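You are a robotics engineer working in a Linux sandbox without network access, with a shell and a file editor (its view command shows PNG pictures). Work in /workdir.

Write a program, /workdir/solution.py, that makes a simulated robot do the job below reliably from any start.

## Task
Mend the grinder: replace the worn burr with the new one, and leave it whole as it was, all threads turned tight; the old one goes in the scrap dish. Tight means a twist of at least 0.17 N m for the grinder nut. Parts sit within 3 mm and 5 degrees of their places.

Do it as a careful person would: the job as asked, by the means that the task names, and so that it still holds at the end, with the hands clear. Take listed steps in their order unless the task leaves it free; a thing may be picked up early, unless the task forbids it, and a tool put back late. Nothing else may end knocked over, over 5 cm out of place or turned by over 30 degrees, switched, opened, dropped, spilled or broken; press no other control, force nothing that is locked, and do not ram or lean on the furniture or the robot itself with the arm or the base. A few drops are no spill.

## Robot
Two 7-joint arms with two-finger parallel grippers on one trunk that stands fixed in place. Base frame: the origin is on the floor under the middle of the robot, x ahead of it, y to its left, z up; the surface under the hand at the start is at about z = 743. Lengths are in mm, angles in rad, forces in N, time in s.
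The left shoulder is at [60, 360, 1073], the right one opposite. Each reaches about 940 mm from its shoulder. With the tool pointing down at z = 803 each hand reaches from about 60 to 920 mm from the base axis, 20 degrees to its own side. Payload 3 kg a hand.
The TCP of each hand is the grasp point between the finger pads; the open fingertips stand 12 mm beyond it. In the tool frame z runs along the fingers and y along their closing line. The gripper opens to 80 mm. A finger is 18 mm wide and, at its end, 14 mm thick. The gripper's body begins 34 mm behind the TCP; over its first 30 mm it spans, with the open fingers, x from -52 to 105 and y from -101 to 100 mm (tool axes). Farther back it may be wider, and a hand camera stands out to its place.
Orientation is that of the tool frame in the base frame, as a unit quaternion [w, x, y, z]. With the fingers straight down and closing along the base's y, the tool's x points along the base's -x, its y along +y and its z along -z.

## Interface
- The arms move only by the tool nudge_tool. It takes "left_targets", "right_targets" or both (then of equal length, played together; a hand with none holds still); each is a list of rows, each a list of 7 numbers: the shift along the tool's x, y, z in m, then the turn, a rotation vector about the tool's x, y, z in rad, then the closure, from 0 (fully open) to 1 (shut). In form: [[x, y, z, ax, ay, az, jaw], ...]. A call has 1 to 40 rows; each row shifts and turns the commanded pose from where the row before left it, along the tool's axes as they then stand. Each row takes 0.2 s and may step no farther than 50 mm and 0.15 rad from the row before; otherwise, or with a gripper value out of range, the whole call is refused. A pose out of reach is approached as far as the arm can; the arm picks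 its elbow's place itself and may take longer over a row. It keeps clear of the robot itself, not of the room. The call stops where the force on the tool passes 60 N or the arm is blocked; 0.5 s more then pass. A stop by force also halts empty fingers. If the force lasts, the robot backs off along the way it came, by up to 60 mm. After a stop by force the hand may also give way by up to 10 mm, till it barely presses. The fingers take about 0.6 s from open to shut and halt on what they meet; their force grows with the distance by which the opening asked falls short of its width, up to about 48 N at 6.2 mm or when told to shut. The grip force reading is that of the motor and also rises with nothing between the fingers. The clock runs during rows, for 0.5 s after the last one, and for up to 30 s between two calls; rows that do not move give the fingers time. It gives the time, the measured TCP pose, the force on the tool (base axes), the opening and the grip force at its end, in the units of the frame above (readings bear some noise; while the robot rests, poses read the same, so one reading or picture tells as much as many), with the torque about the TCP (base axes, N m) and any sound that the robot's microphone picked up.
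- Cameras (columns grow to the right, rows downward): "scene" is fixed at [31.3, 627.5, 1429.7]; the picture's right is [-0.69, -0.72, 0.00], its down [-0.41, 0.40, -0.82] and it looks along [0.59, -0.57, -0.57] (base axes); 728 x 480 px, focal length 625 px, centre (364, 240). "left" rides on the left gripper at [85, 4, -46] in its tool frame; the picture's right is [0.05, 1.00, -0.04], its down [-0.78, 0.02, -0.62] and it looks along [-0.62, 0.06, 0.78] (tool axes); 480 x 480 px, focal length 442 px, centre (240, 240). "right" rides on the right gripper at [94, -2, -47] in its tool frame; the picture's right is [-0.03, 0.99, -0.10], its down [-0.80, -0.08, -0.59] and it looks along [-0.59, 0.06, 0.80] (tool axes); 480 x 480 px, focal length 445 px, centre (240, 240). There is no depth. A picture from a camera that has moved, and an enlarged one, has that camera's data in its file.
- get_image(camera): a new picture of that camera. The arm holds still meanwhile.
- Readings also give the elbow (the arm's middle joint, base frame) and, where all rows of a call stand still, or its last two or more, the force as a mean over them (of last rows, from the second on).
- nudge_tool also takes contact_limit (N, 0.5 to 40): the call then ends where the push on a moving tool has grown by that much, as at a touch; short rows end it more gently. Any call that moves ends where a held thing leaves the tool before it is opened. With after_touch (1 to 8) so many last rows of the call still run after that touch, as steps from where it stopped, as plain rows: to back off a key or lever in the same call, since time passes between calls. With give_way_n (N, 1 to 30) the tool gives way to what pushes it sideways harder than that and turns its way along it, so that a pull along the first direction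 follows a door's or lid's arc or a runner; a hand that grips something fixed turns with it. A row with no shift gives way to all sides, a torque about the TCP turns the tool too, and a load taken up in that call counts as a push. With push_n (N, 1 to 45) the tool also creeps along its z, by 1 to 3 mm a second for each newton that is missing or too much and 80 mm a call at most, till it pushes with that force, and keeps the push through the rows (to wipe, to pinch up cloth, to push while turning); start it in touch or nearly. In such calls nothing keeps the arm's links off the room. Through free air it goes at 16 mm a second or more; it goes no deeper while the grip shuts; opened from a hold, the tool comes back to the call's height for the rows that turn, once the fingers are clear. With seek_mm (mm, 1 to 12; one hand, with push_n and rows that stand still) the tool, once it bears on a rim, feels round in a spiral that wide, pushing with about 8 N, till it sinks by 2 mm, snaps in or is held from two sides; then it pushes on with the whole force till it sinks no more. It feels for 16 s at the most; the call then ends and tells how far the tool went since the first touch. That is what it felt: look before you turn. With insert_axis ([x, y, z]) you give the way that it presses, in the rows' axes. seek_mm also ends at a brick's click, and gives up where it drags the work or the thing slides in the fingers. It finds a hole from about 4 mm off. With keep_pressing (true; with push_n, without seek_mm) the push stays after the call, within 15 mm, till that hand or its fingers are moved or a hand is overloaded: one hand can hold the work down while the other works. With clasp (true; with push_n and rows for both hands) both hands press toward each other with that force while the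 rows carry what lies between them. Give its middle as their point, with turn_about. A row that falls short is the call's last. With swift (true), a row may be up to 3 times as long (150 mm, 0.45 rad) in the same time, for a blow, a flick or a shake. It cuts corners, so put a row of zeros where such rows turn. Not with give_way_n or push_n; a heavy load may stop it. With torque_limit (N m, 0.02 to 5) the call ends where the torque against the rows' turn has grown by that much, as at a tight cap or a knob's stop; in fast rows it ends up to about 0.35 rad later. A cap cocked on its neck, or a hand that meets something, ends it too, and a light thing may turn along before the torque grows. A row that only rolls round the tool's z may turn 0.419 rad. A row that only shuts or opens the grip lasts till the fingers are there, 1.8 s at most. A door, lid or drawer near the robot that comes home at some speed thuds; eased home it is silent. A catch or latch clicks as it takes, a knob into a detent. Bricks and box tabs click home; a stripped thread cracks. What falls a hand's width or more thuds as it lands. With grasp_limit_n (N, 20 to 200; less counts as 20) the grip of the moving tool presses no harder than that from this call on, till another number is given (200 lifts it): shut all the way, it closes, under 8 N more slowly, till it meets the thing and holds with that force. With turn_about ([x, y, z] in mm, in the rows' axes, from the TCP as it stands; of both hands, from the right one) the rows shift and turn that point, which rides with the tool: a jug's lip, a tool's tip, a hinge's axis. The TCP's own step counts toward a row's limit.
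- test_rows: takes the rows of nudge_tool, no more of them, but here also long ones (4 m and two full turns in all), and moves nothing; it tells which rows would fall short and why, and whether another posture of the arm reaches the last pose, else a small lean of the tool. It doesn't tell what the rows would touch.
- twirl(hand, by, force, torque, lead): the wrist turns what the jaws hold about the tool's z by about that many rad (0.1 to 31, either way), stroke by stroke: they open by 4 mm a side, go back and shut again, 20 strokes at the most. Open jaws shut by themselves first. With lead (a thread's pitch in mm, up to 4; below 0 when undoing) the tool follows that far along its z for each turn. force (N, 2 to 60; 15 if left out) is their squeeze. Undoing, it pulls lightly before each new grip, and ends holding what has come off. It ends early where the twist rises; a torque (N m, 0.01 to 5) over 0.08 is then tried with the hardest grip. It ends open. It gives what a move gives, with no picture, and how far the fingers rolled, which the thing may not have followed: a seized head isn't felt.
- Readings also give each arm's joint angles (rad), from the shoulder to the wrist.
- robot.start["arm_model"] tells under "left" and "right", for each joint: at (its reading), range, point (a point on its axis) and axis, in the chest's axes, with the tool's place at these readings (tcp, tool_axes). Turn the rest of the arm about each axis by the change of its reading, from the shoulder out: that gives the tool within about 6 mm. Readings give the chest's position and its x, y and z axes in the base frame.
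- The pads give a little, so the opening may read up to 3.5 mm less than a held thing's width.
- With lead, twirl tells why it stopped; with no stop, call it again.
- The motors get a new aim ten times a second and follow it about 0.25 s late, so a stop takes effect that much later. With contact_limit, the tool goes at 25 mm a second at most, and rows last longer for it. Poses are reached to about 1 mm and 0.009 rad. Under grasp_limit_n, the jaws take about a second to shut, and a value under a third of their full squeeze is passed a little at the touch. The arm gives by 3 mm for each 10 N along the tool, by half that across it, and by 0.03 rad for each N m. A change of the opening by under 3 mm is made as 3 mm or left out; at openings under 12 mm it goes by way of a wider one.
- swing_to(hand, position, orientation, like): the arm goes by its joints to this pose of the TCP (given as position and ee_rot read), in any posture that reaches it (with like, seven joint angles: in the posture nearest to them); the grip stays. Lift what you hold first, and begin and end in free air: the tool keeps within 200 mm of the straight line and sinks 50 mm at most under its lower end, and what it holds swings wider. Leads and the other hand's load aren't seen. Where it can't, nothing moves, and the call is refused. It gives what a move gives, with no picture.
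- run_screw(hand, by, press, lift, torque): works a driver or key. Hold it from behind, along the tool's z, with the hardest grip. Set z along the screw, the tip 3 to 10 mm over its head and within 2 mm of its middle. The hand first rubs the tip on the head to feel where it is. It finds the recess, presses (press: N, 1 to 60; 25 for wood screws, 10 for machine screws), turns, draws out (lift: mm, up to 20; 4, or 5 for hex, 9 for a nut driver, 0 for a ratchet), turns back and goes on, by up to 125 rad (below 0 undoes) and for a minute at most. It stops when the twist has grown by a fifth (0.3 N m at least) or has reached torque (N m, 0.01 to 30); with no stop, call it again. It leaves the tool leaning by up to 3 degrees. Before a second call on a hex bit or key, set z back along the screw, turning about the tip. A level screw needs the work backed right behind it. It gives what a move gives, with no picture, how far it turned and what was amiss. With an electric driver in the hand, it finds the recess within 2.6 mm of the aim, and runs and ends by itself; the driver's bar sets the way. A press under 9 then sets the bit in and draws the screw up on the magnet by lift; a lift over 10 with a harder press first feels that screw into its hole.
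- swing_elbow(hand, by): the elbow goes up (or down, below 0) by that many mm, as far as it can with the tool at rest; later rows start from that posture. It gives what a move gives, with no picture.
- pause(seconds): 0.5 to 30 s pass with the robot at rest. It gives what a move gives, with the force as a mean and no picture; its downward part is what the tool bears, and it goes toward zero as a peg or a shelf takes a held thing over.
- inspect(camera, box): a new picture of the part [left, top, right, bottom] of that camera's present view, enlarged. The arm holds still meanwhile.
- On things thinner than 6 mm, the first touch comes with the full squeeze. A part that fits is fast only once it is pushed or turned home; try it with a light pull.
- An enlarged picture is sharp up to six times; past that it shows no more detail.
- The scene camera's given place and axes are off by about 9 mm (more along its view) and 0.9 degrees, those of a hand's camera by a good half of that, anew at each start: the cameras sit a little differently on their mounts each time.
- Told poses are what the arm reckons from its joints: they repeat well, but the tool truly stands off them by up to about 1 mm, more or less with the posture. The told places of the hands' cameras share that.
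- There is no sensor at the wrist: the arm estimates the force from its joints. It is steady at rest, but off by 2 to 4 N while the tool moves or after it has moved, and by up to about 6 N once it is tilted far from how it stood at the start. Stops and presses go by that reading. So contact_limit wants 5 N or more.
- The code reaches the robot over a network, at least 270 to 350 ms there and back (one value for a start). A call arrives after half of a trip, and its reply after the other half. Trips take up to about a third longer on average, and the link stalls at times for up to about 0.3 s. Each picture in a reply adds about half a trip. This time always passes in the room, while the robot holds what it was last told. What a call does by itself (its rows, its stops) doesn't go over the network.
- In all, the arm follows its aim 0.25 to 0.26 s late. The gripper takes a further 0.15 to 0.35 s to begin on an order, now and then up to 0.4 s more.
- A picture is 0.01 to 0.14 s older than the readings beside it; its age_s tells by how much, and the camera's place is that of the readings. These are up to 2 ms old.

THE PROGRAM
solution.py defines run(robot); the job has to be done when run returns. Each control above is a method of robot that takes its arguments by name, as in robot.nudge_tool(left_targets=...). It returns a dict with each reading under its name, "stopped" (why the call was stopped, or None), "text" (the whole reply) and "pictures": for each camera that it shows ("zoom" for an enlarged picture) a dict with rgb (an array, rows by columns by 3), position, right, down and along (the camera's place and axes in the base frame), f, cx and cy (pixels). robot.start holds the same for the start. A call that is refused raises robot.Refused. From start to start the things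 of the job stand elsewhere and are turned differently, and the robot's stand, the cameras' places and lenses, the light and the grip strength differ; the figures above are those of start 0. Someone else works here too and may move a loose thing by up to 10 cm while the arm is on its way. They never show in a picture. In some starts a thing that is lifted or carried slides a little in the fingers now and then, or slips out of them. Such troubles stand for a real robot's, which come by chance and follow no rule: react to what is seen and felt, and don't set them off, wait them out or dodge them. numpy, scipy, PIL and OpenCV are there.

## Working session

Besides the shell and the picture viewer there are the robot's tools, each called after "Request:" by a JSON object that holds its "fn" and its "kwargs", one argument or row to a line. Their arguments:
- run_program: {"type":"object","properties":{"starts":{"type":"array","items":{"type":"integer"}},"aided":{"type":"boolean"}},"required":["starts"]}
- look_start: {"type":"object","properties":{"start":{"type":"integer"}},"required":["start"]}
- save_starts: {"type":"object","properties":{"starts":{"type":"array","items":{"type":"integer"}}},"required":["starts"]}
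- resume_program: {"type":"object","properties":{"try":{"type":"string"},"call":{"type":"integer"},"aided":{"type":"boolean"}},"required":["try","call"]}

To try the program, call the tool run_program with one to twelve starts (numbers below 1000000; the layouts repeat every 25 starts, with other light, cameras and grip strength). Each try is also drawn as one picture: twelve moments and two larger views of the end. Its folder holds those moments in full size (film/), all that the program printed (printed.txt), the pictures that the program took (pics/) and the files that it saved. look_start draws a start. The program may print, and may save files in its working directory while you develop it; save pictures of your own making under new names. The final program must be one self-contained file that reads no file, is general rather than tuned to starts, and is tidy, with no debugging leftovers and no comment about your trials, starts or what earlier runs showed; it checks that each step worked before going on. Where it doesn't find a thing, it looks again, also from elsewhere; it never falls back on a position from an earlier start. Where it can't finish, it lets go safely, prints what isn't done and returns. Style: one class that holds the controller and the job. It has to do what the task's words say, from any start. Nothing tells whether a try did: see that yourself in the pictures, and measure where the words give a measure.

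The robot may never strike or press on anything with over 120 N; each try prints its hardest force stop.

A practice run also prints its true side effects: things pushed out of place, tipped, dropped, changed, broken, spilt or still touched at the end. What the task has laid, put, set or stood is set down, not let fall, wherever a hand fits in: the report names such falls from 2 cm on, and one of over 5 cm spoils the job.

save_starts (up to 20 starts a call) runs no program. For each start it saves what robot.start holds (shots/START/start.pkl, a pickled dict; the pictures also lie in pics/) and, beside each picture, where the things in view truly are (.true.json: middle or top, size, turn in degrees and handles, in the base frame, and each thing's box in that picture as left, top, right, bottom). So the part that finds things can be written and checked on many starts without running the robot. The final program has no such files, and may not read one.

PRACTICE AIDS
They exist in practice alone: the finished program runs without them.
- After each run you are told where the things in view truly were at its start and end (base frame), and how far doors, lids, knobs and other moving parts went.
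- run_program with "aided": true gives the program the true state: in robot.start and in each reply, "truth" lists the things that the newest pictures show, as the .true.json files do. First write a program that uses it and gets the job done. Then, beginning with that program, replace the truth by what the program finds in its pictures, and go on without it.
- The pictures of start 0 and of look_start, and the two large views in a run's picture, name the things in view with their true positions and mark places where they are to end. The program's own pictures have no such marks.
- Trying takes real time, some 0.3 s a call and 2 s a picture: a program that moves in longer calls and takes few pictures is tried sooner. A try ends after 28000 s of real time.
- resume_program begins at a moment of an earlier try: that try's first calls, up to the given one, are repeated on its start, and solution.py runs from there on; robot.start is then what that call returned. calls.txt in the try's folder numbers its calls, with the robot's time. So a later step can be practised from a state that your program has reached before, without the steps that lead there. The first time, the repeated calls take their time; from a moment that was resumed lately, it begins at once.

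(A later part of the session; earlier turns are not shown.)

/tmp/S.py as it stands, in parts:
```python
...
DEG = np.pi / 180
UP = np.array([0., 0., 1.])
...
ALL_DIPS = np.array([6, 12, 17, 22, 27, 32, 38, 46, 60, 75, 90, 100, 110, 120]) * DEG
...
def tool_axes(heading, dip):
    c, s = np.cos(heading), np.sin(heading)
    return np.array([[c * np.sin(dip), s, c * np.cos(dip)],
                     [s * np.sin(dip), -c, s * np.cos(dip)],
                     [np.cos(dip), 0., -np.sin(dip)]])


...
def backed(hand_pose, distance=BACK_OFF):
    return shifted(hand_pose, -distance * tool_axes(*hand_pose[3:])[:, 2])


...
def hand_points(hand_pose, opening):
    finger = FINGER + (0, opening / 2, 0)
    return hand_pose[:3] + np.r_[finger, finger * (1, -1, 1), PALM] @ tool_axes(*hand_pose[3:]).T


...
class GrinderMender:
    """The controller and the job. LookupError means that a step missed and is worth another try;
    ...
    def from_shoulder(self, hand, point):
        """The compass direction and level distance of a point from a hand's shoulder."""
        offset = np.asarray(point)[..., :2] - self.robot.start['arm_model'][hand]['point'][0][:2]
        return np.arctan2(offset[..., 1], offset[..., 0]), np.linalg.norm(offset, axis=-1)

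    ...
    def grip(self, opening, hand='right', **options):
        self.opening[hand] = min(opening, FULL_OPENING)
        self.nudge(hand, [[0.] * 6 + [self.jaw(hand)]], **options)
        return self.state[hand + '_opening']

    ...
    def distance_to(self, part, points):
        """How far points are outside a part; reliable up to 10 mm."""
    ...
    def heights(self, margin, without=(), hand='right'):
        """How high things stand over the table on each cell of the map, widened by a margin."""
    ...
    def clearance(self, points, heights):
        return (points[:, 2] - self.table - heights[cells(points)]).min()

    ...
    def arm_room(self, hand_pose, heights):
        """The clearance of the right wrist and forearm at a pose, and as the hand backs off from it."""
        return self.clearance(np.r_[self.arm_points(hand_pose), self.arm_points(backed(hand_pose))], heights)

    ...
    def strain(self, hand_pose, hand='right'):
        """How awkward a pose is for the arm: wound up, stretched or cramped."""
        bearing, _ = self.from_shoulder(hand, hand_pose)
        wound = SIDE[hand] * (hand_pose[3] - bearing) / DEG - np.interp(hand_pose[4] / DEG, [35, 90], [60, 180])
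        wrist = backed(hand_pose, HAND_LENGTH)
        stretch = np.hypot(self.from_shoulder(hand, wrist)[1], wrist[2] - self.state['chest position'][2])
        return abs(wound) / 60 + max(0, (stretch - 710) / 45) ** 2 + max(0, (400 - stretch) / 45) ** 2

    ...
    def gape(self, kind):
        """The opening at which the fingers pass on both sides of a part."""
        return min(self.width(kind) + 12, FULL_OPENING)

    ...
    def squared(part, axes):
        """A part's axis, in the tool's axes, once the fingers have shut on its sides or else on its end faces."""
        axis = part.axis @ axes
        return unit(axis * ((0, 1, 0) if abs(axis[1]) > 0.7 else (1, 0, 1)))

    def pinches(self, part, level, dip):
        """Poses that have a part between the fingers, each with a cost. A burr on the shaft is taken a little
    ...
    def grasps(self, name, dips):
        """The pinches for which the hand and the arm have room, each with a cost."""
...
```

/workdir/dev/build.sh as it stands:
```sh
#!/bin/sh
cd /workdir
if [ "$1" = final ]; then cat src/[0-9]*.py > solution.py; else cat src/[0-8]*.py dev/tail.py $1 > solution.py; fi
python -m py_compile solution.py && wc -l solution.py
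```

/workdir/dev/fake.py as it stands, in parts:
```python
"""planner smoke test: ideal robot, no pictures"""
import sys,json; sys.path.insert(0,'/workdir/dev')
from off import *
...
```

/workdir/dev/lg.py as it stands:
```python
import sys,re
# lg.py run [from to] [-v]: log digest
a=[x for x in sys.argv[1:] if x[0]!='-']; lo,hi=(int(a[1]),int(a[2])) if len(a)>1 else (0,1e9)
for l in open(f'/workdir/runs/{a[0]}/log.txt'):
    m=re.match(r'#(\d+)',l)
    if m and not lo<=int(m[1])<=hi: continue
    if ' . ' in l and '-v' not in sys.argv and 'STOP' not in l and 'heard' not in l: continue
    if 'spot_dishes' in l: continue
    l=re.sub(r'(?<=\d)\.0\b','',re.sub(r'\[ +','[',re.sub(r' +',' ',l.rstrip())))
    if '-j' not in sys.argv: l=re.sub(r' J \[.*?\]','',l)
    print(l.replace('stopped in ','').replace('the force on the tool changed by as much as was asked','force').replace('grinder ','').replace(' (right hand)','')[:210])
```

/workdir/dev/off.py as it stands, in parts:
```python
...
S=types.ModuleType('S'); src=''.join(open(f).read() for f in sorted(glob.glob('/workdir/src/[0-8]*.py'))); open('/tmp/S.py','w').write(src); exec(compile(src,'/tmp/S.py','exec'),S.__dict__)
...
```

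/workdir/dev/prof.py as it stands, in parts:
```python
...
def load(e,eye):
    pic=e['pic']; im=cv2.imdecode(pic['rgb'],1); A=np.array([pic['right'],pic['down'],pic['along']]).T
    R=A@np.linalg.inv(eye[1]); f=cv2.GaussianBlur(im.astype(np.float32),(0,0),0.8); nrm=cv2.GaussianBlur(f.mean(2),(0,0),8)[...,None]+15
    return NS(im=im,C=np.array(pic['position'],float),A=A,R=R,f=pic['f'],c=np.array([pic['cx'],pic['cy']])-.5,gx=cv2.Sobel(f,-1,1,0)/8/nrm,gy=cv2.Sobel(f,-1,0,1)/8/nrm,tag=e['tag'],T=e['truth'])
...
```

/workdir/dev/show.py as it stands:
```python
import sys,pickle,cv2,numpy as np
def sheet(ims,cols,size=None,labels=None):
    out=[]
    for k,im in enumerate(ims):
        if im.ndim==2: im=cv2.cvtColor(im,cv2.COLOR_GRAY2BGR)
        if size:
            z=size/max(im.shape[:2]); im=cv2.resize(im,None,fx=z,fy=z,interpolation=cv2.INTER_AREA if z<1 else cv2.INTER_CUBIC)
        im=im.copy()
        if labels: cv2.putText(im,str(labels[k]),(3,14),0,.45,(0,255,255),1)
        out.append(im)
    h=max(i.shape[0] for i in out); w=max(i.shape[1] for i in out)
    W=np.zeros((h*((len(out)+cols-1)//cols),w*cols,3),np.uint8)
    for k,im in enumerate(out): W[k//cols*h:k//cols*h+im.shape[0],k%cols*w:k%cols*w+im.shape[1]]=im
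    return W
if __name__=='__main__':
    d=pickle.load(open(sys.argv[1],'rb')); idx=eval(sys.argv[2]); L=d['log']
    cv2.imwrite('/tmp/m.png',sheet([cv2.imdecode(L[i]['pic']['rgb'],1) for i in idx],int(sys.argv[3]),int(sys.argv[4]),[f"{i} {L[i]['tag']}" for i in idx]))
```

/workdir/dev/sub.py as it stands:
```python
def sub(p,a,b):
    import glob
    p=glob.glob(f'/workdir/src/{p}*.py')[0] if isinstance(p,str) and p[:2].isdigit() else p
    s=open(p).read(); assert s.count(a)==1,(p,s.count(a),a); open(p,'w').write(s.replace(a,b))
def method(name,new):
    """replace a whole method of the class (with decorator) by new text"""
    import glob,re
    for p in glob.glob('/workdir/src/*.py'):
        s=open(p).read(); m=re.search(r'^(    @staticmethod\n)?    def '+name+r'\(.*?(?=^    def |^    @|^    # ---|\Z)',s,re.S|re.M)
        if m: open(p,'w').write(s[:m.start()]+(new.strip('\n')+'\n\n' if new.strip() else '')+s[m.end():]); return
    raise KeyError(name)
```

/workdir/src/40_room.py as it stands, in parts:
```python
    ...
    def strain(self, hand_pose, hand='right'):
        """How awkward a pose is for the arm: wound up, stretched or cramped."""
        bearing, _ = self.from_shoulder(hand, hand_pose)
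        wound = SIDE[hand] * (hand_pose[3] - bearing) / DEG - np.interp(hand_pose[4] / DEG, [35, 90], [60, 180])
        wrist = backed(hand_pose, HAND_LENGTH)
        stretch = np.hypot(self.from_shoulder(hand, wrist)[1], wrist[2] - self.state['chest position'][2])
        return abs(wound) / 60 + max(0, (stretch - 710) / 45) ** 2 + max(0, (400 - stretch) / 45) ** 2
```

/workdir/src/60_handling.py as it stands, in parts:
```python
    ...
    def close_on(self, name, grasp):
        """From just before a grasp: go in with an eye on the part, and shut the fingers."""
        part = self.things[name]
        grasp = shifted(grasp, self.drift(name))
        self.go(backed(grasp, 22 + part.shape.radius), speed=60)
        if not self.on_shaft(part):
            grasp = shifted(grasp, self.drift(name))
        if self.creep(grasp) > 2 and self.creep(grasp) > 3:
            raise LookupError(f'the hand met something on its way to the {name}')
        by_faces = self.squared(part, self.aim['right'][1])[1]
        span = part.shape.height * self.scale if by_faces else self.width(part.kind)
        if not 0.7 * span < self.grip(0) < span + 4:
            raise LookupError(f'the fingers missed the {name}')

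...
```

```bash
cd /workdir && cat > /tmp/e3.py <<'EOF'
import sys; sys.path.insert(0,'/workdir/dev')
from sub import *
sub('40','''        """How awkward a pose is for the arm: wound up, stretched or cramped."""''','''        """How awkward a pose is for the arm: wound up, stretched, or cramped, the more with the wrist bent back."""''')
sub('40','''        return abs(wound) / 60 + max(0, (stretch - 710) / 45) ** 2 + max(0, (400 - stretch) / 45) ** 2
''','''        cramp = np.interp(hand_pose[4] / DEG, [105, 120], [400, 520]) - stretch
        return abs(wound) / 60 + (max(0, stretch - 710, cramp) / 45) ** 2
''')
sub('60','self.grip(0) < span + 4','self.grip(0) < span + 7')
EOF
python /tmp/e3.py; head -3 runs/046_start147/calls.txt | cut -c1-300; grep -n "stopped\|left the" runs/046_start147/calls.txt | cut -c1-300 | head; grep -h "left the tool" runs/*/log.txt data/r0*/*/log.txt 2>/dev/null | grep -v dropping | sed 's/ e \[.*STOP/ /' | cut -c1-150 | sort -u | head -50; ls data/r030 | head
```

```text
1 1.9 s nudge_tool
2 2.3 s test_rows
3 4.5 s nudge_tool
#119 313s       . follow>go r 40 [ 517.6 -328.0  100.2] [191  90]  stopped in row 33 (right hand): the held thing left the tool; the commanded pose is
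#125 360s       . follow>go r 40 [ 525.0 -288.2  105.1] [195  90]  stopped in row 38 (right hand): the held thing left the tool; the commanded pose is
#1619 4373s       . travel>go r 15 [ 519.9 -378.2   56.6] [193  90]  stopped in row 14 (right hand): the held thing left the tool; the commanded pose 
#213 542s       . follow>go r 21 [ 544.5 -440.1  113.8] [51 10]  stopped in row 7 (right hand): the held thing left the tool; the commanded pose is no
#223 491s       . travel>go r 14 [ 610.3 -139.5   68.1] [202  90]  stopped in row 4 (right hand): the held thing left the tool; the commanded pose is 
#236 604s       . follow>go r 17 [ 494.5 -356.3   78.9] [179  90]  stopped in row 6 (right hand): the held thing left the tool; the commanded pose is 
#245 523s       . travel>go r 17 [ 464.4 -406.3   58.0] [175  90]  stopped in row 4 (right hand): the held thing left the tool; the commanded pose is 
#268 562s       . travel>go r 16 [ 430.9 -320.9   98.3] [189  90]  stopped in row 7 (right hand): the held thing left the tool; the commanded pose is 
#269 686s       . follow>go r 20 [ 631.4 -177.8  131.9] [228  90]  stopped in row 8 (right hand): the held thing left the tool; the commanded pose is 
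#281 661s       . follow>go r 10 [ 609.6 -247.0  104.1] [186  90]  stopped in row 6 (right hand): the held thing left the tool; the commanded pose is 
#340 871s       . follow>go r 22 [ 633.2 -101.4   86.0] [256  90]  stopped in row 10 (right hand): the held thing left the tool; the commanded pose is
#351 855s       . follow>go r 17 [ 667.9 -305.3   46.8] [203 110]  stopped in row 16 (right hand): the held thing left the tool; the commanded pose is
#483 1007s       . follow>go r 40 [ 622.5 -315.0  127.3] [208  90]  stopped in row 31 (right hand): the held thing left the tool; the commanded pose i
#537 1037s       . set_down>creep r 15 [ 543.5 -486.8   79.9] [155  90]  stopped in row 1 (right hand): the held thing left the tool; the commanded po
#859 1790s       . travel>go r 14 [ 465.3 -283.1   76.4] [232  90]  stopped in row 5 (right hand): the held thing left the tool; the commanded pose is
#887 1838s       . travel>go r 26 [ 519.1 -317.0   48.2] [233 105]  stopped in row 6 (right hand): the held thing left the tool; the commanded pose is
37
38
39
40
41
42
43
44
45
46
```

```bash
cd /workdir && sed -n '132,160p' runs/046_start147/calls.txt | tr '\n' ';'; ls runs/046_start147/film; python - <<'EOF'
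import glob,json,os
for f in sorted(glob.glob('/workdir/runs/046_start147/pics/*_right.json'))[20:34]:
    d=json.load(open(f)); print(os.path.basename(f),[round(x) for x in d['position']],[round(x,2) for x in d['along']])
EOF
grep -l "left the tool" runs/*/log.txt | while read f; do grep -B3 -A4 "left the tool" $f | grep -q "TRUE grinder barrel" && echo $f; done
```

```text
132 342.7 s nudge_tool;133 344.5 s nudge_tool;134 348.5 s nudge_tool;135 351.7 s test_rows;136 353.0 s nudge_tool;137 359.5 s nudge_tool;138 360.9 s nudge_tool;139 361.3 s get_image;140 362.1 s test_rows;141 366.5 s nudge_tool;142 366.9 s get_image;143 369.0 s test_rows;144 371.0 s nudge_tool;145 371.4 s get_image;146 373.4 s test_rows;147 376.2 s nudge_tool;148 376.5 s get_image;149 378.5 s test_rows;150 381.6 s nudge_tool;151 381.9 s get_image;152 383.6 s test_rows;153 386.2 s nudge_tool;154 386.5 s get_image;155 388.2 s test_rows;156 390.1 s nudge_tool;157 390.4 s get_image;158 392.1 s test_rows;159 394.5 s nudge_tool;160 394.9 s get_image;00_0s.png
01_18s.png
02_44s.png
03_69s.png
04_88s.png
05_125s.png
06_151s.png
07_192s.png
08_234s.png
09_280s.png
10_360s.png
11_408s.png
138_right.json [449, -32, 1084] [0.43, 0.23, -0.87]
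141_right.json [483, -30, 992] [0.43, 0.35, -0.83]
155_right.json [615, -226, 885] [0.51, 0.24, -0.83]
158_right.json [435, -36, 1048] [0.43, 0.21, -0.88]
163_right.json [576, -75, 932] [-0.08, 0.72, -0.69]
173_right.json [593, -159, 1044] [0.06, 0.72, -0.69]
176_right.json [558, -154, 1230] [0.06, 0.04, -1.0]
179_right.json [576, -343, 1216] [0.24, 0.02, -0.97]
182_right.json [391, -341, 1230] [0.07, 0.02, -1.0]
186_right.json [408, 6, 1230] [0.04, 0.06, -1.0]
189_right.json [531, -74, 1188] [0.33, 0.23, -0.92]
192_right.json [426, 26, 1186] [0.27, 0.31, -0.91]
195_right.json [526, -172, 1230] [0.06, 0.04, -1.0]
199_right.json [522, -608, 1231] [0.06, -0.02, -1.0]
runs/031_start49/log.txt
runs/035_start78/log.txt
runs/039_start18/log.txt
runs/040_start7/log.txt
```

View /workdir/runs/046_start147/film.png

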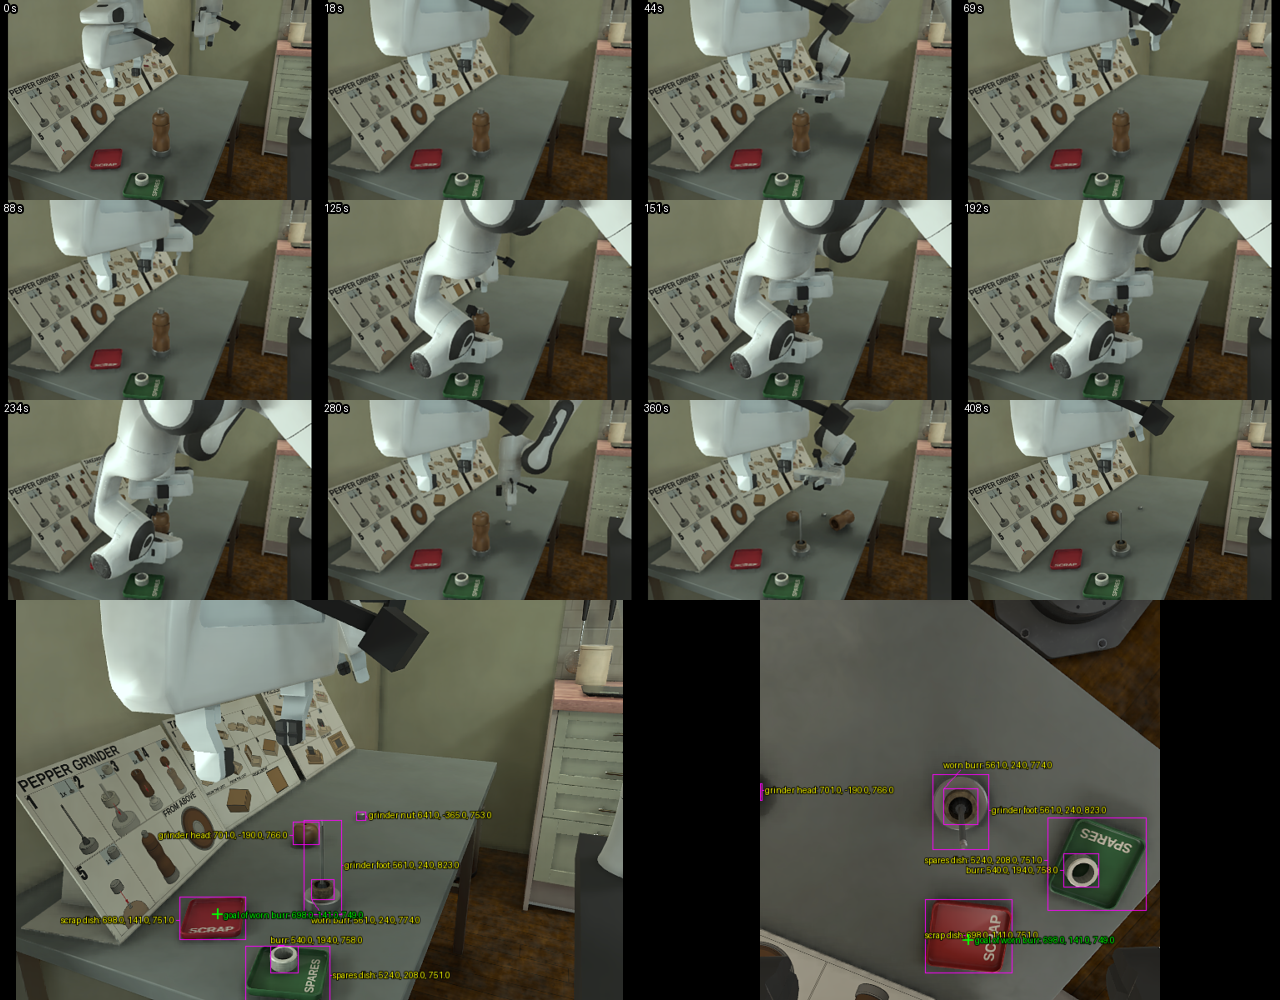

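```bash
cd /workdir && dev/build.sh dev/x_drop.py
```

```text
1618 solution.py
```

Request:
{"fn": "run_program", "kwargs": {
  "starts": [49,45,46,47,41,38,36,29,32,42,43,139],
  "aided": true
}}

```text
start 49: the program ran to its end; ended at 1084 s after 440 calls; force stops 0; side effects: none; picture: runs/048_start49/film.png
truly, at the start (base frame, mm): grinder foot middle [534.0, -74.0, 809.0], turned -121.0 degrees; burr middle [420.0, 31.0, 743.0], turned -50.0 degrees; grinder barrel middle [534.0, -74.0, 797.0], turned -121.0 degrees; grinder head middle [534.0, -74.0, 857.0], turned -121.0 degrees; grinder nut middle [534.0, -74.0, 886.0], turned -121.0 degrees; mill scrap top [639.0, 84.0, 734.0], turned -56.0 degrees; scrap dish middle [639.0, 84.0, 736.0], turned -56.0 degrees; spares dish middle [435.0, 29.0, 736.0], turned -85.0 degrees
truly, at the end (base frame, mm): grinder foot middle [536.0, -77.0, 809.0], turned -120.0 degrees; grinder barrel middle [536.0, -78.0, 797.0], turned -106.0 degrees; grinder head middle [536.0, -77.0, 857.0], turned -107.0 degrees; grinder nut middle [536.0, -77.0, 886.0], turned -124.0 degrees; worn burr middle [643.0, 83.0, 743.0], turned -84.0 degrees; mill scrap top [639.0, 84.0, 734.0], turned -56.0 degrees; scrap dish middle [639.0, 84.0, 736.0], turned -56.0 degrees; spares dish middle [435.0, 29.0, 736.0], turned -85.0 degrees
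Trying again: the nut slipped out of the fingers.
Trying again: the nut is not where it was.
Trying again: the nut slipped out of the fingers.
The grinder is mended.

start 45: the program ran to its end; ended at 1029 s after 394 calls; force stops 0; side effects: none; picture: runs/048_start45/film.png
truly, at the start (base frame, mm): grinder foot middle [587.0, -63.0, 824.0], turned -71.0 degrees; burr middle [398.0, 70.0, 759.0], turned 137.0 degrees; grinder barrel middle [587.0, -63.0, 813.0], turned -71.0 degrees; grinder head middle [587.0, -63.0, 873.0], turned -71.0 degrees; grinder nut middle [587.0, -63.0, 901.0], turned -71.0 degrees; mill scrap top [681.0, 127.0, 750.0], turned -71.0 degrees; scrap dish middle [681.0, 127.0, 752.0], turned -71.0 degrees
truly, at the end (base frame, mm): grinder foot middle [589.0, -66.0, 824.0], turned -72.0 degrees; grinder barrel middle [589.0, -66.0, 813.0], turned -63.0 degrees; grinder head middle [590.0, -66.0, 873.0], turned -58.0 degrees; grinder nut middle [589.0, -66.0, 901.0], turned -46.0 degrees; worn burr middle [684.0, 126.0, 759.0], turned -169.0 degrees; mill scrap top [681.0, 127.0, 750.0], turned -71.0 degrees; scrap dish middle [681.0, 127.0, 752.0], turned -71.0 degrees; spares dish middle [412.0, 67.0, 752.0], turned -77.0 degrees
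Trying again: the head slipped out of the fingers.
The grinder is mended.

start 46: the program ran to its end; ended at 785 s after 755 calls; force stops 0; side effects: none; picture: runs/048_start46/film.png
truly, at the start (base frame, mm): grinder foot middle [598.0, -31.0, 829.0], turned -97.0 degrees; burr middle [678.0, 139.0, 759.0], turned -107.0 degrees; grinder barrel middle [598.0, -31.0, 817.0], turned -97.0 degrees; grinder head middle [598.0, -31.0, 881.0], turned -97.0 degrees; grinder nut middle [598.0, -31.0, 912.0], turned -135.0 degrees; mill scrap top [711.0, -96.0, 749.0], turned -50.0 degrees; spares dish middle [687.0, 123.0, 751.0], turned -77.0 degrees
truly, at the end (base frame, mm): grinder foot middle [598.0, -32.0, 829.0], turned -96.0 degrees; burr middle [678.0, 139.0, 759.0], turned -107.0 degrees; grinder barrel middle [870.0, -86.0, 777.0], turned -50.0 degrees; grinder head middle [760.0, -400.0, 768.0], turned -120.0 degrees; worn burr middle [598.0, -32.0, 777.0], turned -95.0 degrees; mill scrap top [711.0, -96.0, 749.0], turned -50.0 degrees; scrap dish middle [711.0, -96.0, 751.0], turned -50.0 degrees
Trying again: the barrel slipped out of the fingers.
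Trying again: the hand did not get at the barrel.
Trying again: the hand did not get at the barrel.
Trying again: the hand did not get at the barrel.
Trying again: the hand did not get at the barrel.
Trying again: the hand did not get at the barrel.
Trying again: the hand did not get at the barrel.
Trying again: the hand did not get at the barrel.
Trying again: the hand did not get at the barrel.
Trying again: the hand did not get at the barrel.
Trying again: the hand did not get at the barrel.
Trying again: the hand did not get at the barrel.
Trying again: the hand did not get at the barrel.
Trying again: the hand did not get at the barrel.
Trying again: the hand did not get at the barrel.
Trying again: the hand did not get at the barrel.
Giving up: it did not work in several tries. Not done: lay aside the barrel, scrap the worn burr, put on the new burr, put on the barrel, put on the head, put on the nut, scrap the worn burr.

start 47: the program ran to its end; ended at 1063 s after 434 calls; force stops 0; side effects: none; picture: runs/048_start47/film.png
truly, at the start (base frame, mm): grinder foot middle [560.0, 25.0, 823.0], turned -109.0 degrees; burr middle [540.0, 194.0, 758.0], turned -87.0 degrees; grinder barrel middle [560.0, 25.0, 811.0], turned -109.0 degrees; grinder head middle [560.0, 25.0, 870.0], turned -109.0 degrees; grinder nut middle [560.0, 25.0, 899.0], turned 155.0 degrees; mill scrap top [698.0, 141.0, 749.0], turned -151.0 degrees; spares dish middle [524.0, 208.0, 751.0], turned -73.0 degrees; scrap dish middle [698.0, 141.0, 751.0], turned -151.0 degrees
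truly, at the end (base frame, mm): grinder foot middle [561.0, 23.0, 823.0], turned -111.0 degrees; burr middle [561.0, 23.0, 774.0], turned 37.0 degrees; grinder barrel middle [562.0, 23.0, 811.0], turned -102.0 degrees; grinder head middle [561.0, 23.0, 870.0], turned -113.0 degrees; grinder nut middle [561.0, 23.0, 898.0], turned -103.0 degrees; worn burr middle [703.0, 144.0, 758.0], turned -156.0 degrees; mill scrap top [698.0, 141.0, 749.0], turned -151.0 degrees; spares dish middle [524.0, 208.0, 751.0], turned -73.0 degrees
Trying again: the nut slipped out of the fingers.
Trying again: the worn burr slipped out of the fingers.
Trying again: the head is not where it was.
The grinder is mended.

start 41: the program ran to its end; ended at 1093 s after 441 calls; force stops 0; side effects: none; picture: runs/048_start41/film.png
truly, at the start (base frame, mm): grinder foot middle [714.0, -8.0, 814.0], turned -96.0 degrees; burr middle [504.0, 39.0, 750.0], turned -7.0 degrees; grinder barrel middle [714.0, -8.0, 802.0], turned -96.0 degrees; grinder head middle [714.0, -8.0, 861.0], turned -96.0 degrees; grinder nut middle [714.0, -8.0, 890.0], turned -144.0 degrees; mill scrap top [744.0, 132.0, 741.0], turned -77.0 degrees; scrap dish middle [744.0, 132.0, 743.0], turned -77.0 degrees
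truly, at the end (base frame, mm): grinder foot middle [718.0, -11.0, 814.0], turned -97.0 degrees; grinder barrel middle [718.0, -10.0, 802.0], turned -80.0 degrees; grinder head middle [718.0, -11.0, 861.0], turned -85.0 degrees; grinder nut middle [718.0, -11.0, 888.0], turned -102.0 degrees; worn burr middle [744.0, 131.0, 750.0], turned -86.0 degrees; mill scrap top [744.0, 132.0, 741.0], turned -77.0 degrees; spares dish middle [522.0, 12.0, 743.0], turned -131.0 degrees; scrap dish middle [744.0, 132.0, 743.0], turned -77.0 degrees
Trying again: the new burr slipped out of the fingers.
Trying again: the barrel is not where it was.
The grinder is mended.

start 38: the program ran to its end; ended at 954 s after 397 calls; force stops 0; side effects: none; picture: runs/048_start38/film.png
truly, at the start (base frame, mm): grinder foot middle [347.0, -161.0, 828.0], turned -85.0 degrees; burr middle [385.0, 0.0, 761.0], turned 37.0 degrees; grinder barrel middle [347.0, -161.0, 816.0], turned -85.0 degrees; grinder head middle [347.0, -161.0, 877.0], turned -85.0 degrees; grinder nut middle [347.0, -161.0, 906.0], turned -85.0 degrees; mill scrap top [520.0, -149.0, 752.0], turned -133.0 degrees; box leaflet middle [772.0, -620.0, 885.0], turned -95.0 degrees; spares dish middle [372.0, -8.0, 754.0], turned -98.0 degrees
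truly, at the end (base frame, mm): grinder foot middle [348.0, -164.0, 828.0], turned -84.0 degrees; burr middle [348.0, -165.0, 778.0], turned -25.0 degrees; grinder barrel middle [348.0, -165.0, 816.0], turned -79.0 degrees; grinder head middle [348.0, -165.0, 877.0], turned -57.0 degrees; grinder nut middle [348.0, -164.0, 906.0], turned -29.0 degrees; worn burr middle [522.0, -146.0, 761.0], turned -119.0 degrees; mill scrap top [520.0, -149.0, 752.0], turned -133.0 degrees; spares dish middle [372.0, -8.0, 754.0], turned -98.0 degrees; scrap dish middle [520.0, -149.0, 754.0], turned -133.0 degrees
Trying again: the head slipped out of the fingers.
Trying again: the barrel slipped out of the fingers.
The grinder is mended.

start 36: the program ran to its end; ended at 1136 s after 492 calls; force stops 0; side effects: none; picture: runs/048_start36/film.png
truly, at the start (base frame, mm): grinder foot middle [514.0, -140.0, 813.0], turned -116.0 degrees; burr middle [384.0, -16.0, 744.0], turned -72.0 degrees; grinder barrel middle [514.0, -140.0, 801.0], turned -116.0 degrees; grinder head middle [514.0, -140.0, 864.0], turned -116.0 degrees; grinder nut middle [514.0, -140.0, 895.0], turned 177.0 degrees; mill scrap top [552.0, 15.0, 734.0], turned -97.0 degrees; scrap dish middle [552.0, 15.0, 736.0], turned -97.0 degrees; spares dish middle [412.0, -21.0, 736.0], turned -107.0 degrees
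truly, at the end (base frame, mm): grinder foot middle [516.0, -142.0, 813.0], turned -117.0 degrees; grinder barrel middle [515.0, -143.0, 801.0], turned -108.0 degrees; grinder head middle [516.0, -143.0, 864.0], turned -151.0 degrees; grinder nut middle [516.0, -142.0, 894.0], turned 91.0 degrees; worn burr middle [553.0, 14.0, 744.0], turned -60.0 degrees; mill scrap top [552.0, 15.0, 734.0], turned -97.0 degrees; scrap dish middle [552.0, 15.0, 736.0], turned -97.0 degrees; spares dish middle [412.0, -21.0, 736.0], turned -107.0 degrees
Trying again: the nut slipped out of the fingers.
Trying again: the nut slipped out of the fingers.
Trying again: the head slipped out of the fingers.
The grinder is mended.

start 29: the program ran to its end; ended at 984 s after 411 calls; force stops 0; side effects: none; picture: runs/048_start29/film.png
truly, at the start (base frame, mm): grinder foot middle [585.0, -84.0, 828.0], turned -28.0 degrees; burr middle [422.0, -7.0, 762.0], turned 58.0 degrees; grinder barrel middle [585.0, -84.0, 817.0], turned -28.0 degrees; grinder head middle [585.0, -84.0, 877.0], turned -28.0 degrees; grinder nut middle [585.0, -84.0, 906.0], turned -173.0 degrees; mill scrap top [686.0, 59.0, 753.0], turned -60.0 degrees; scrap dish middle [686.0, 59.0, 755.0], turned -60.0 degrees; grinder leaflet middle [879.0, 78.0, 875.0], turned -57.0 degrees; spares dish middle [439.0, 5.0, 755.0], turned -62.0 degrees
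truly, at the end (base frame, mm): grinder foot middle [586.0, -88.0, 828.0], turned -28.0 degrees; grinder barrel middle [585.0, -88.0, 817.0], turned -16.0 degrees; grinder head middle [586.0, -88.0, 877.0], turned -15.0 degrees; grinder nut middle [586.0, -88.0, 906.0], turned -42.0 degrees; worn burr middle [687.0, 61.0, 762.0], turned 133.0 degrees; mill scrap top [686.0, 59.0, 753.0], turned -60.0 degrees; spares dish middle [439.0, 5.0, 755.0], turned -62.0 degrees; scrap dish middle [686.0, 59.0, 755.0], turned -60.0 degrees
Trying again: the worn burr slipped out of the fingers.
Trying again: the new burr slipped out of the fingers.
The grinder is mended.

start 32: the program ran to its end; ended at 890 s after 373 calls; force stops 0; side effects: none; picture: runs/048_start32/film.png
truly, at the start (base frame, mm): grinder foot middle [477.0, 57.0, 824.0], turned -114.0 degrees; burr middle [317.0, 22.0, 761.0], turned -19.0 degrees; grinder barrel middle [477.0, 57.0, 813.0], turned -114.0 degrees; grinder head middle [477.0, 57.0, 871.0], turned -114.0 degrees; grinder nut middle [477.0, 57.0, 900.0], turned 96.0 degrees; mill scrap top [515.0, 201.0, 752.0], turned -75.0 degrees; scrap dish middle [515.0, 201.0, 754.0], turned -75.0 degrees; grinder leaflet middle [779.0, 107.0, 879.0], turned -84.0 degrees
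truly, at the end (base frame, mm): grinder foot middle [479.0, 55.0, 824.0], turned -114.0 degrees; grinder barrel middle [480.0, 55.0, 813.0], turned 55.0 degrees; grinder head middle [480.0, 55.0, 871.0], turned -105.0 degrees; grinder nut middle [479.0, 55.0, 899.0], turned -176.0 degrees; worn burr middle [517.0, 205.0, 761.0], turned -65.0 degrees; mill scrap top [515.0, 201.0, 752.0], turned -75.0 degrees; spares dish middle [346.0, 26.0, 754.0], turned -81.0 degrees; scrap dish middle [515.0, 201.0, 754.0], turned -75.0 degrees; grinder leaflet middle [780.0, 107.0, 879.0], turned -84.0 degrees
Trying again: the barrel slipped out of the fingers.
The grinder is mended.

start 42: the program ran to its end; ended at 953 s after 408 calls; force stops 0; side effects: none; picture: runs/048_start42/film.png
truly, at the start (base frame, mm): grinder foot middle [554.0, -223.0, 826.0], turned -75.0 degrees; burr middle [412.0, 19.0, 762.0], turned 17.0 degrees; grinder barrel middle [554.0, -223.0, 814.0], turned -75.0 degrees; grinder head middle [554.0, -223.0, 873.0], turned -75.0 degrees; grinder nut middle [554.0, -223.0, 902.0], turned 167.0 degrees; mill scrap top [570.0, -58.0, 753.0], turned -129.0 degrees; scrap dish middle [570.0, -58.0, 755.0], turned -129.0 degrees; spares dish middle [426.0, 26.0, 755.0], turned -118.0 degrees; grinder leaflet middle [924.0, -146.0, 886.0], turned -94.0 degrees
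truly, at the end (base frame, mm): grinder foot middle [556.0, -227.0, 826.0], turned -79.0 degrees; grinder barrel middle [558.0, -228.0, 814.0], turned -87.0 degrees; grinder head middle [557.0, -227.0, 873.0], turned -57.0 degrees; grinder nut middle [556.0, -227.0, 901.0], turned -115.0 degrees; worn burr middle [570.0, -56.0, 762.0], turned -10.0 degrees; mill scrap top [570.0, -58.0, 753.0], turned -129.0 degrees; scrap dish middle [570.0, -58.0, 755.0], turned -129.0 degrees
Trying again: the nut slipped out of the fingers.
Trying again: the head slipped out of the fingers.
The grinder is mended.

start 43: the program ran to its end; ended at 989 s after 390 calls; force stops 0; side effects: none; picture: runs/048_start43/film.png
truly, at the start (base frame, mm): grinder foot middle [505.0, -95.0, 820.0], turned -114.0 degrees; burr middle [375.0, 54.0, 751.0], turned -157.0 degrees; grinder barrel middle [505.0, -95.0, 808.0], turned -114.0 degrees; grinder head middle [505.0, -95.0, 871.0], turned -114.0 degrees; grinder nut middle [505.0, -95.0, 901.0], turned -143.0 degrees; mill scrap top [545.0, 61.0, 742.0], turned -24.0 degrees; scrap dish middle [545.0, 61.0, 744.0], turned -24.0 degrees; grinder leaflet middle [847.0, -74.0, 875.0], turned -98.0 degrees
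truly, at the end (base frame, mm): grinder foot middle [504.0, -99.0, 820.0], turned -113.0 degrees; grinder barrel middle [504.0, -99.0, 808.0], turned 99.0 degrees; grinder head middle [505.0, -99.0, 871.0], turned -101.0 degrees; grinder nut middle [504.0, -99.0, 900.0], turned -90.0 degrees; worn burr middle [542.0, 60.0, 751.0], turned -76.0 degrees; mill scrap top [545.0, 61.0, 742.0], turned -24.0 degrees; scrap dish middle [545.0, 61.0, 744.0], turned -24.0 degrees; grinder leaflet middle [847.0, -74.0, 875.0], turned -98.0 degrees; spares dish middle [392.0, 65.0, 744.0], turned -128.0 degrees
Trying again: the barrel slipped out of the fingers.
The grinder is mended.

start 139: the program ran to its end; ended at 995 s after 390 calls; force stops 0; side effects: none; picture: runs/048_start139/film.png
truly, at the start (base frame, mm): grinder foot middle [713.0, -97.0, 811.0], turned -3.0 degrees; burr middle [525.0, -7.0, 746.0], turned -18.0 degrees; grinder barrel middle [713.0, -97.0, 799.0], turned -3.0 degrees; grinder head middle [713.0, -97.0, 859.0], turned -3.0 degrees; grinder nut middle [713.0, -97.0, 887.0], turned -3.0 degrees; mill scrap top [699.0, 134.0, 737.0], turned -19.0 degrees; spares dish middle [544.0, -27.0, 739.0], turned -36.0 degrees; scrap dish middle [699.0, 134.0, 739.0], turned -19.0 degrees
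truly, at the end (base frame, mm): grinder foot middle [715.0, -100.0, 811.0], turned -4.0 degrees; grinder barrel middle [716.0, -100.0, 799.0], turned -7.0 degrees; grinder head middle [716.0, -100.0, 859.0], turned 10.0 degrees; grinder nut middle [715.0, -100.0, 887.0], turned 51.0 degrees; worn burr middle [697.0, 129.0, 746.0], turned -15.0 degrees; mill scrap top [699.0, 134.0, 737.0], turned -19.0 degrees; spares dish middle [544.0, -27.0, 739.0], turned -36.0 degrees
Trying again: the head is not where it was.
The grinder is mended.
```

```bash
cd /workdir; python dev/lg.py 048_start46 | grep -n "DROP\|confirm barrel\|not in reach" | head -24 | cut -c1-150; python dev/lg.py 048_start46 | tail -3 | cut -c1-200; ls runs/048_start46/film | tail -2
```

```text
52:#130 340s DROP barrel
60:#140 357s not in reach right [811 -34.3 951.2] [138.7 95]
61:#141 357s not in reach right [811 -34.3 951.2] [138.7 95]
62:#142 357s not in reach right [834.6 -55 962.2] [138.7 85]
63:#143 357s not in reach right [834.6 -55 962.2] [138.7 85]
64:#144 357s not in reach right [870.7 -88.5 968.1] [108.7 70]
65:#145 357s not in reach right [870.7 -88.5 968.1] [108.7 70]
66:#146 357s not in reach right [854.8 -41.5 962.2] [108.7 85]
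67:#147 357s not in reach right [854.8 -41.5 962.2] [108.7 85]
68:#148 357s not in reach right [844.7 -11.7 951.2] [108.7 95]
69:#149 357s not in reach right [844.7 -11.7 951.2] [108.7 95]
70:#150 357s not in reach right [871.8 -87.8 968.1] [138.7 70]
71:#151 357s not in reach right [871.8 -87.8 968.1] [138.7 70]
72:#157 372s confirm barrel -> barrel [870 -85.9 777.3] tilt 91 err [0 0.1 0.3] truetilt 90
75:#158 372s not in reach right [875.9 -81 777.3] [219.7 90]
76:#159 372s not in reach right [875.9 -81 777.3] [219.7 90]
77:#160 372s not in reach right [895.9 -64.4 777] [219.7 107]
78:#161 372s not in reach right [895.9 -64.4 777] [219.7 107]
79:#162 372s not in reach right [895.9 -64.4 777] [199.7 107]
80:#163 372s not in reach right [895.9 -64.4 777] [199.7 107]
81:#164 372s not in reach right [895.9 -64.4 777] [219.7 90]
82:#165 372s not in reach right [895.9 -64.4 777] [219.7 90]
83:#166 372s not in reach right [895.9 -64.4 777] [239.7 107]
84:#167 372s not in reach right [895.9 -64.4 777] [239.7 107]
#751 767s !! lay_aside barrel LookupError('the hand did not get at the barrel')
#752 781s recover ->
#755 784s END scale 1.0403400050788065 table 745.2508682869736 eye [-6.2 0.3 7.4] real 1075.1168413162231
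10_720s.png
11_785s.pngTraceback (most recent call last):
  File "/workdir/dev/lg.py", line 11, in <module>
    print(l.replace('stopped in ','').replace('the force on the tool changed by as much as was asked','force').replace('grinder ','').replace(' (right hand)','')[:210])
    ~~~~~^^^^^^^^^^^^^^^^^^^^^^^^^^^^^^^^^^^^^^^^^^^^^^^^^^^^^^^^^^^^^^^^^^^^^^^^^^^^^^^^^^^^^^^^^^^^^^^^^^^^^^^^^^^^^^^^^^^^^^^^^^^^^^^^^^^^^^^^^^^^^^^^^^^^^^^^^^^^^^^
BrokenPipeError: [Errno 32] Broken pipe
```

View /workdir/runs/048_start46/film.png

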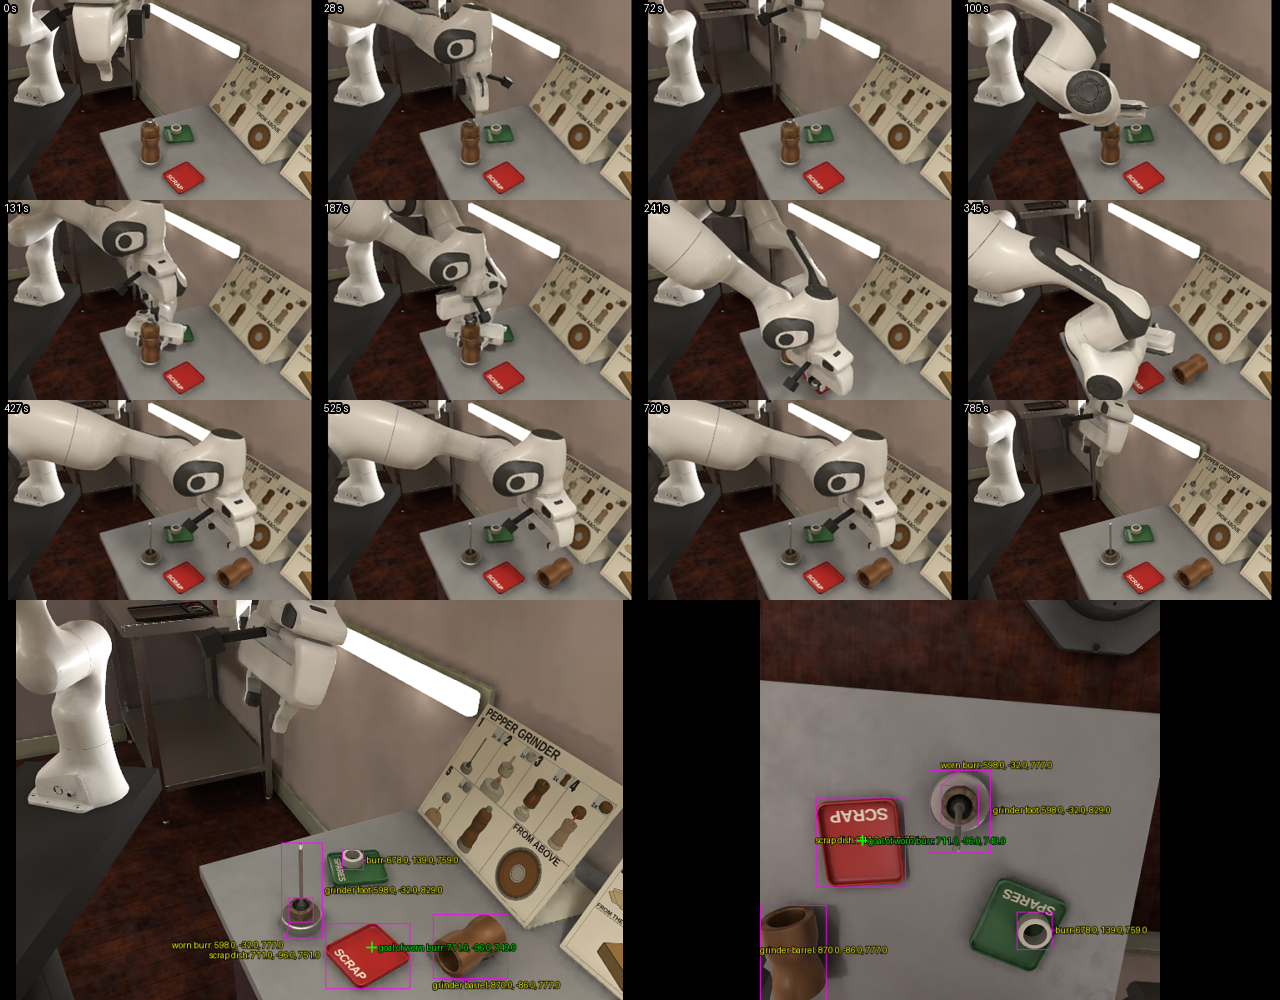

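```bash
cd /workdir/dev && cat > ly2.py <<'EOF'
from off import *
run='/workdir/runs/048_start46'
st=pickle.load(open(run+'/state.pkl','rb')); m=S.GrinderMender(types.SimpleNamespace(start=st['start']))
k=[k for k in st['saves'] if k>170][0]; vars(m).update(st['saves'][k]); D=S.DEG; UP=S.UP
part=m.things['barrel']; b=m.from_shoulder('right',part.base)[0]; print(part.base,part.axis,b/D)
near,far=(m.heights(x,['barrel']) for x in (4,14))
if len(sys.argv)>1:
  for level in (55,80):
    for dip in S.ALL_DIPS[[1,3,5,7,8,9,10,11,12,13]]:
        out=[]
        for c,g in m.pinches(part,level,dip):
            if m.squared(part,S.tool_axes(*g[3:]))[1]: continue
            w=[S.hand_points(S.backed(g,x),m.gape('barrel')) for x in (0,7,15,40,75)]
            lift=max(0,2.5-m.clearance(np.concatenate(w),near))
            out.append(f"h{(g[3]-b)/D:.0f} lift{lift:.0f} own{m.distance_to(part,w[0]+UP*lift).min():.0f} arm{m.arm_room(g,far):.0f} s{m.strain(g):.0f}")
        print(level,round(dip/D),*out,sep=' | ')
for c,g in sorted(m.grasps('barrel',S.ALL_DIPS),key=S.RATING)[:10]:
    w=S.backed(g,207); print(round(c,1),g[:3],(g[3]-b)/D,g[4]/D,np.hypot(m.from_shoulder('right',w)[1],w[2]-1073).round())
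EOF
python ly2.py v
```

```text
[ 831.93 -117.55  777.79] [ 0.77  0.64 -0.01] 17.43697927418501
55 | 12 | h42 lift11 own-6 arm41 s2 | h182 lift248 own20 arm-195 s75 | h202 lift247 own20 arm-190 s71 | h222 lift238 own20 arm-117 s61
55 | 22 | h42 lift0 own-8 arm62 s2 | h182 lift192 own20 arm-120 s68 | h202 lift193 own20 arm-113 s65 | h222 lift177 own20 arm-39 s56
55 | 32 | h42 lift0 own-7 arm74 s2 | h182 lift128 own20 arm-31 s61 | h202 lift128 own20 arm-19 s58 | h222 lift108 own20 arm45 s50
55 | 46 | h42 lift0 own-7 arm76 s3 | h182 lift16 own-1 arm101 s48 | h202 lift15 own-2 arm109 s46 | h222 lift0 own-8 arm56 s40
55 | 60 | h182 lift0 own-7 arm119 s35 | h202 lift0 own-7 arm89 s34 | h222 lift0 own-7 arm66 s30
55 | 75 | h182 lift0 own-1 arm98 s23 | h202 lift0 own-1 arm88 s22 | h222 lift0 own-1 arm73 s21
55 | 90 | h182 lift0 own1 arm74 s12 | h202 lift0 own6 arm74 s13 | h222 lift0 own1 arm74 s13
55 | 100 | h182 lift0 own1 arm51 s7 | h202 lift0 own1 arm63 s8 | h222 lift0 own1 arm77 s9
55 | 110 | h182 lift0 own-4 arm16 s4 | h202 lift0 own-4 arm49 s5 | h222 lift0 own-4 arm86 s6
55 | 120 | h182 lift0 own-6 arm-4 s2 | h202 lift0 own-6 arm63 s2 | h222 lift0 own-6 arm110 s4
80 | 12 | h42 lift11 own-7 arm34 s3 | h182 lift253 own20 arm-194 s84 | h202 lift253 own20 arm-219 s81 | h222 lift246 own20 arm-155 s70
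80 | 22 | h42 lift0 own-7 arm55 s3 | h182 lift203 own20 arm-145 s77 | h202 lift203 own20 arm-139 s74 | h222 lift188 own20 arm-78 s64
80 | 32 | h42 lift0 own-7 arm56 s3 | h182 lift147 own20 arm-67 s69 | h202 lift148 own20 arm-56 s66 | h222 lift128 own20 arm8 s58
80 | 46 | h42 lift0 own-7 arm69 s4 | h182 lift46 own16 arm63 s56 | h202 lift46 own17 arm71 s54 | h222 lift13 own3 arm117 s47
80 | 60 | h182 lift0 own1 arm185 s42 | h202 lift0 own1 arm172 s41 | h222 lift0 own1 arm72 s36
80 | 75 | h182 lift0 own2 arm103 s28 | h202 lift0 own2 arm94 s27 | h222 lift0 own2 arm81 s26
80 | 90 | h182 lift0 own3 arm81 s16 | h202 lift0 own4 arm81 s17 | h222 lift0 own3 arm81 s17
80 | 100 | h182 lift0 own3 arm57 s10 | h202 lift0 own4 arm66 s11 | h222 lift0 own3 arm81 s12
80 | 110 | h182 lift0 own1 arm24 s6 | h202 lift0 own2 arm54 s7 | h222 lift0 own1 arm85 s9
80 | 120 | h182 lift0 own-4 arm-10 s3 | h202 lift0 own-4 arm40 s4 | h222 lift0 own-4 arm94 s7
12.5 [875.93 -80.97 777.26] 202.29465267813092 90.0 867.0
13.7 [895.93 -64.35 777.01] 202.29465267813092 100.0 858.0
18.0 [895.93 -64.35 777.01] 182.29465267813092 100.0 856.0
19.0 [895.93 -64.35 777.01] 202.29465267813092 90.0 891.0
20.0 [895.93 -64.35 777.01] 222.29465267813094 100.0 864.0
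23.7 [895.93 -64.35 777.01] 182.29465267813092 90.0 891.0
24.4 [895.93 -64.35 777.01] 222.29465267813094 90.0 891.0
30.0 [895.93 -64.35 777.01] 202.29465267813092 75.0 942.0
33.3 [895.93 -64.35 777.01] 222.29465267813094 75.0 933.0
35.4 [895.93 -64.35 777.01] 182.29465267813092 75.0 945.0
```

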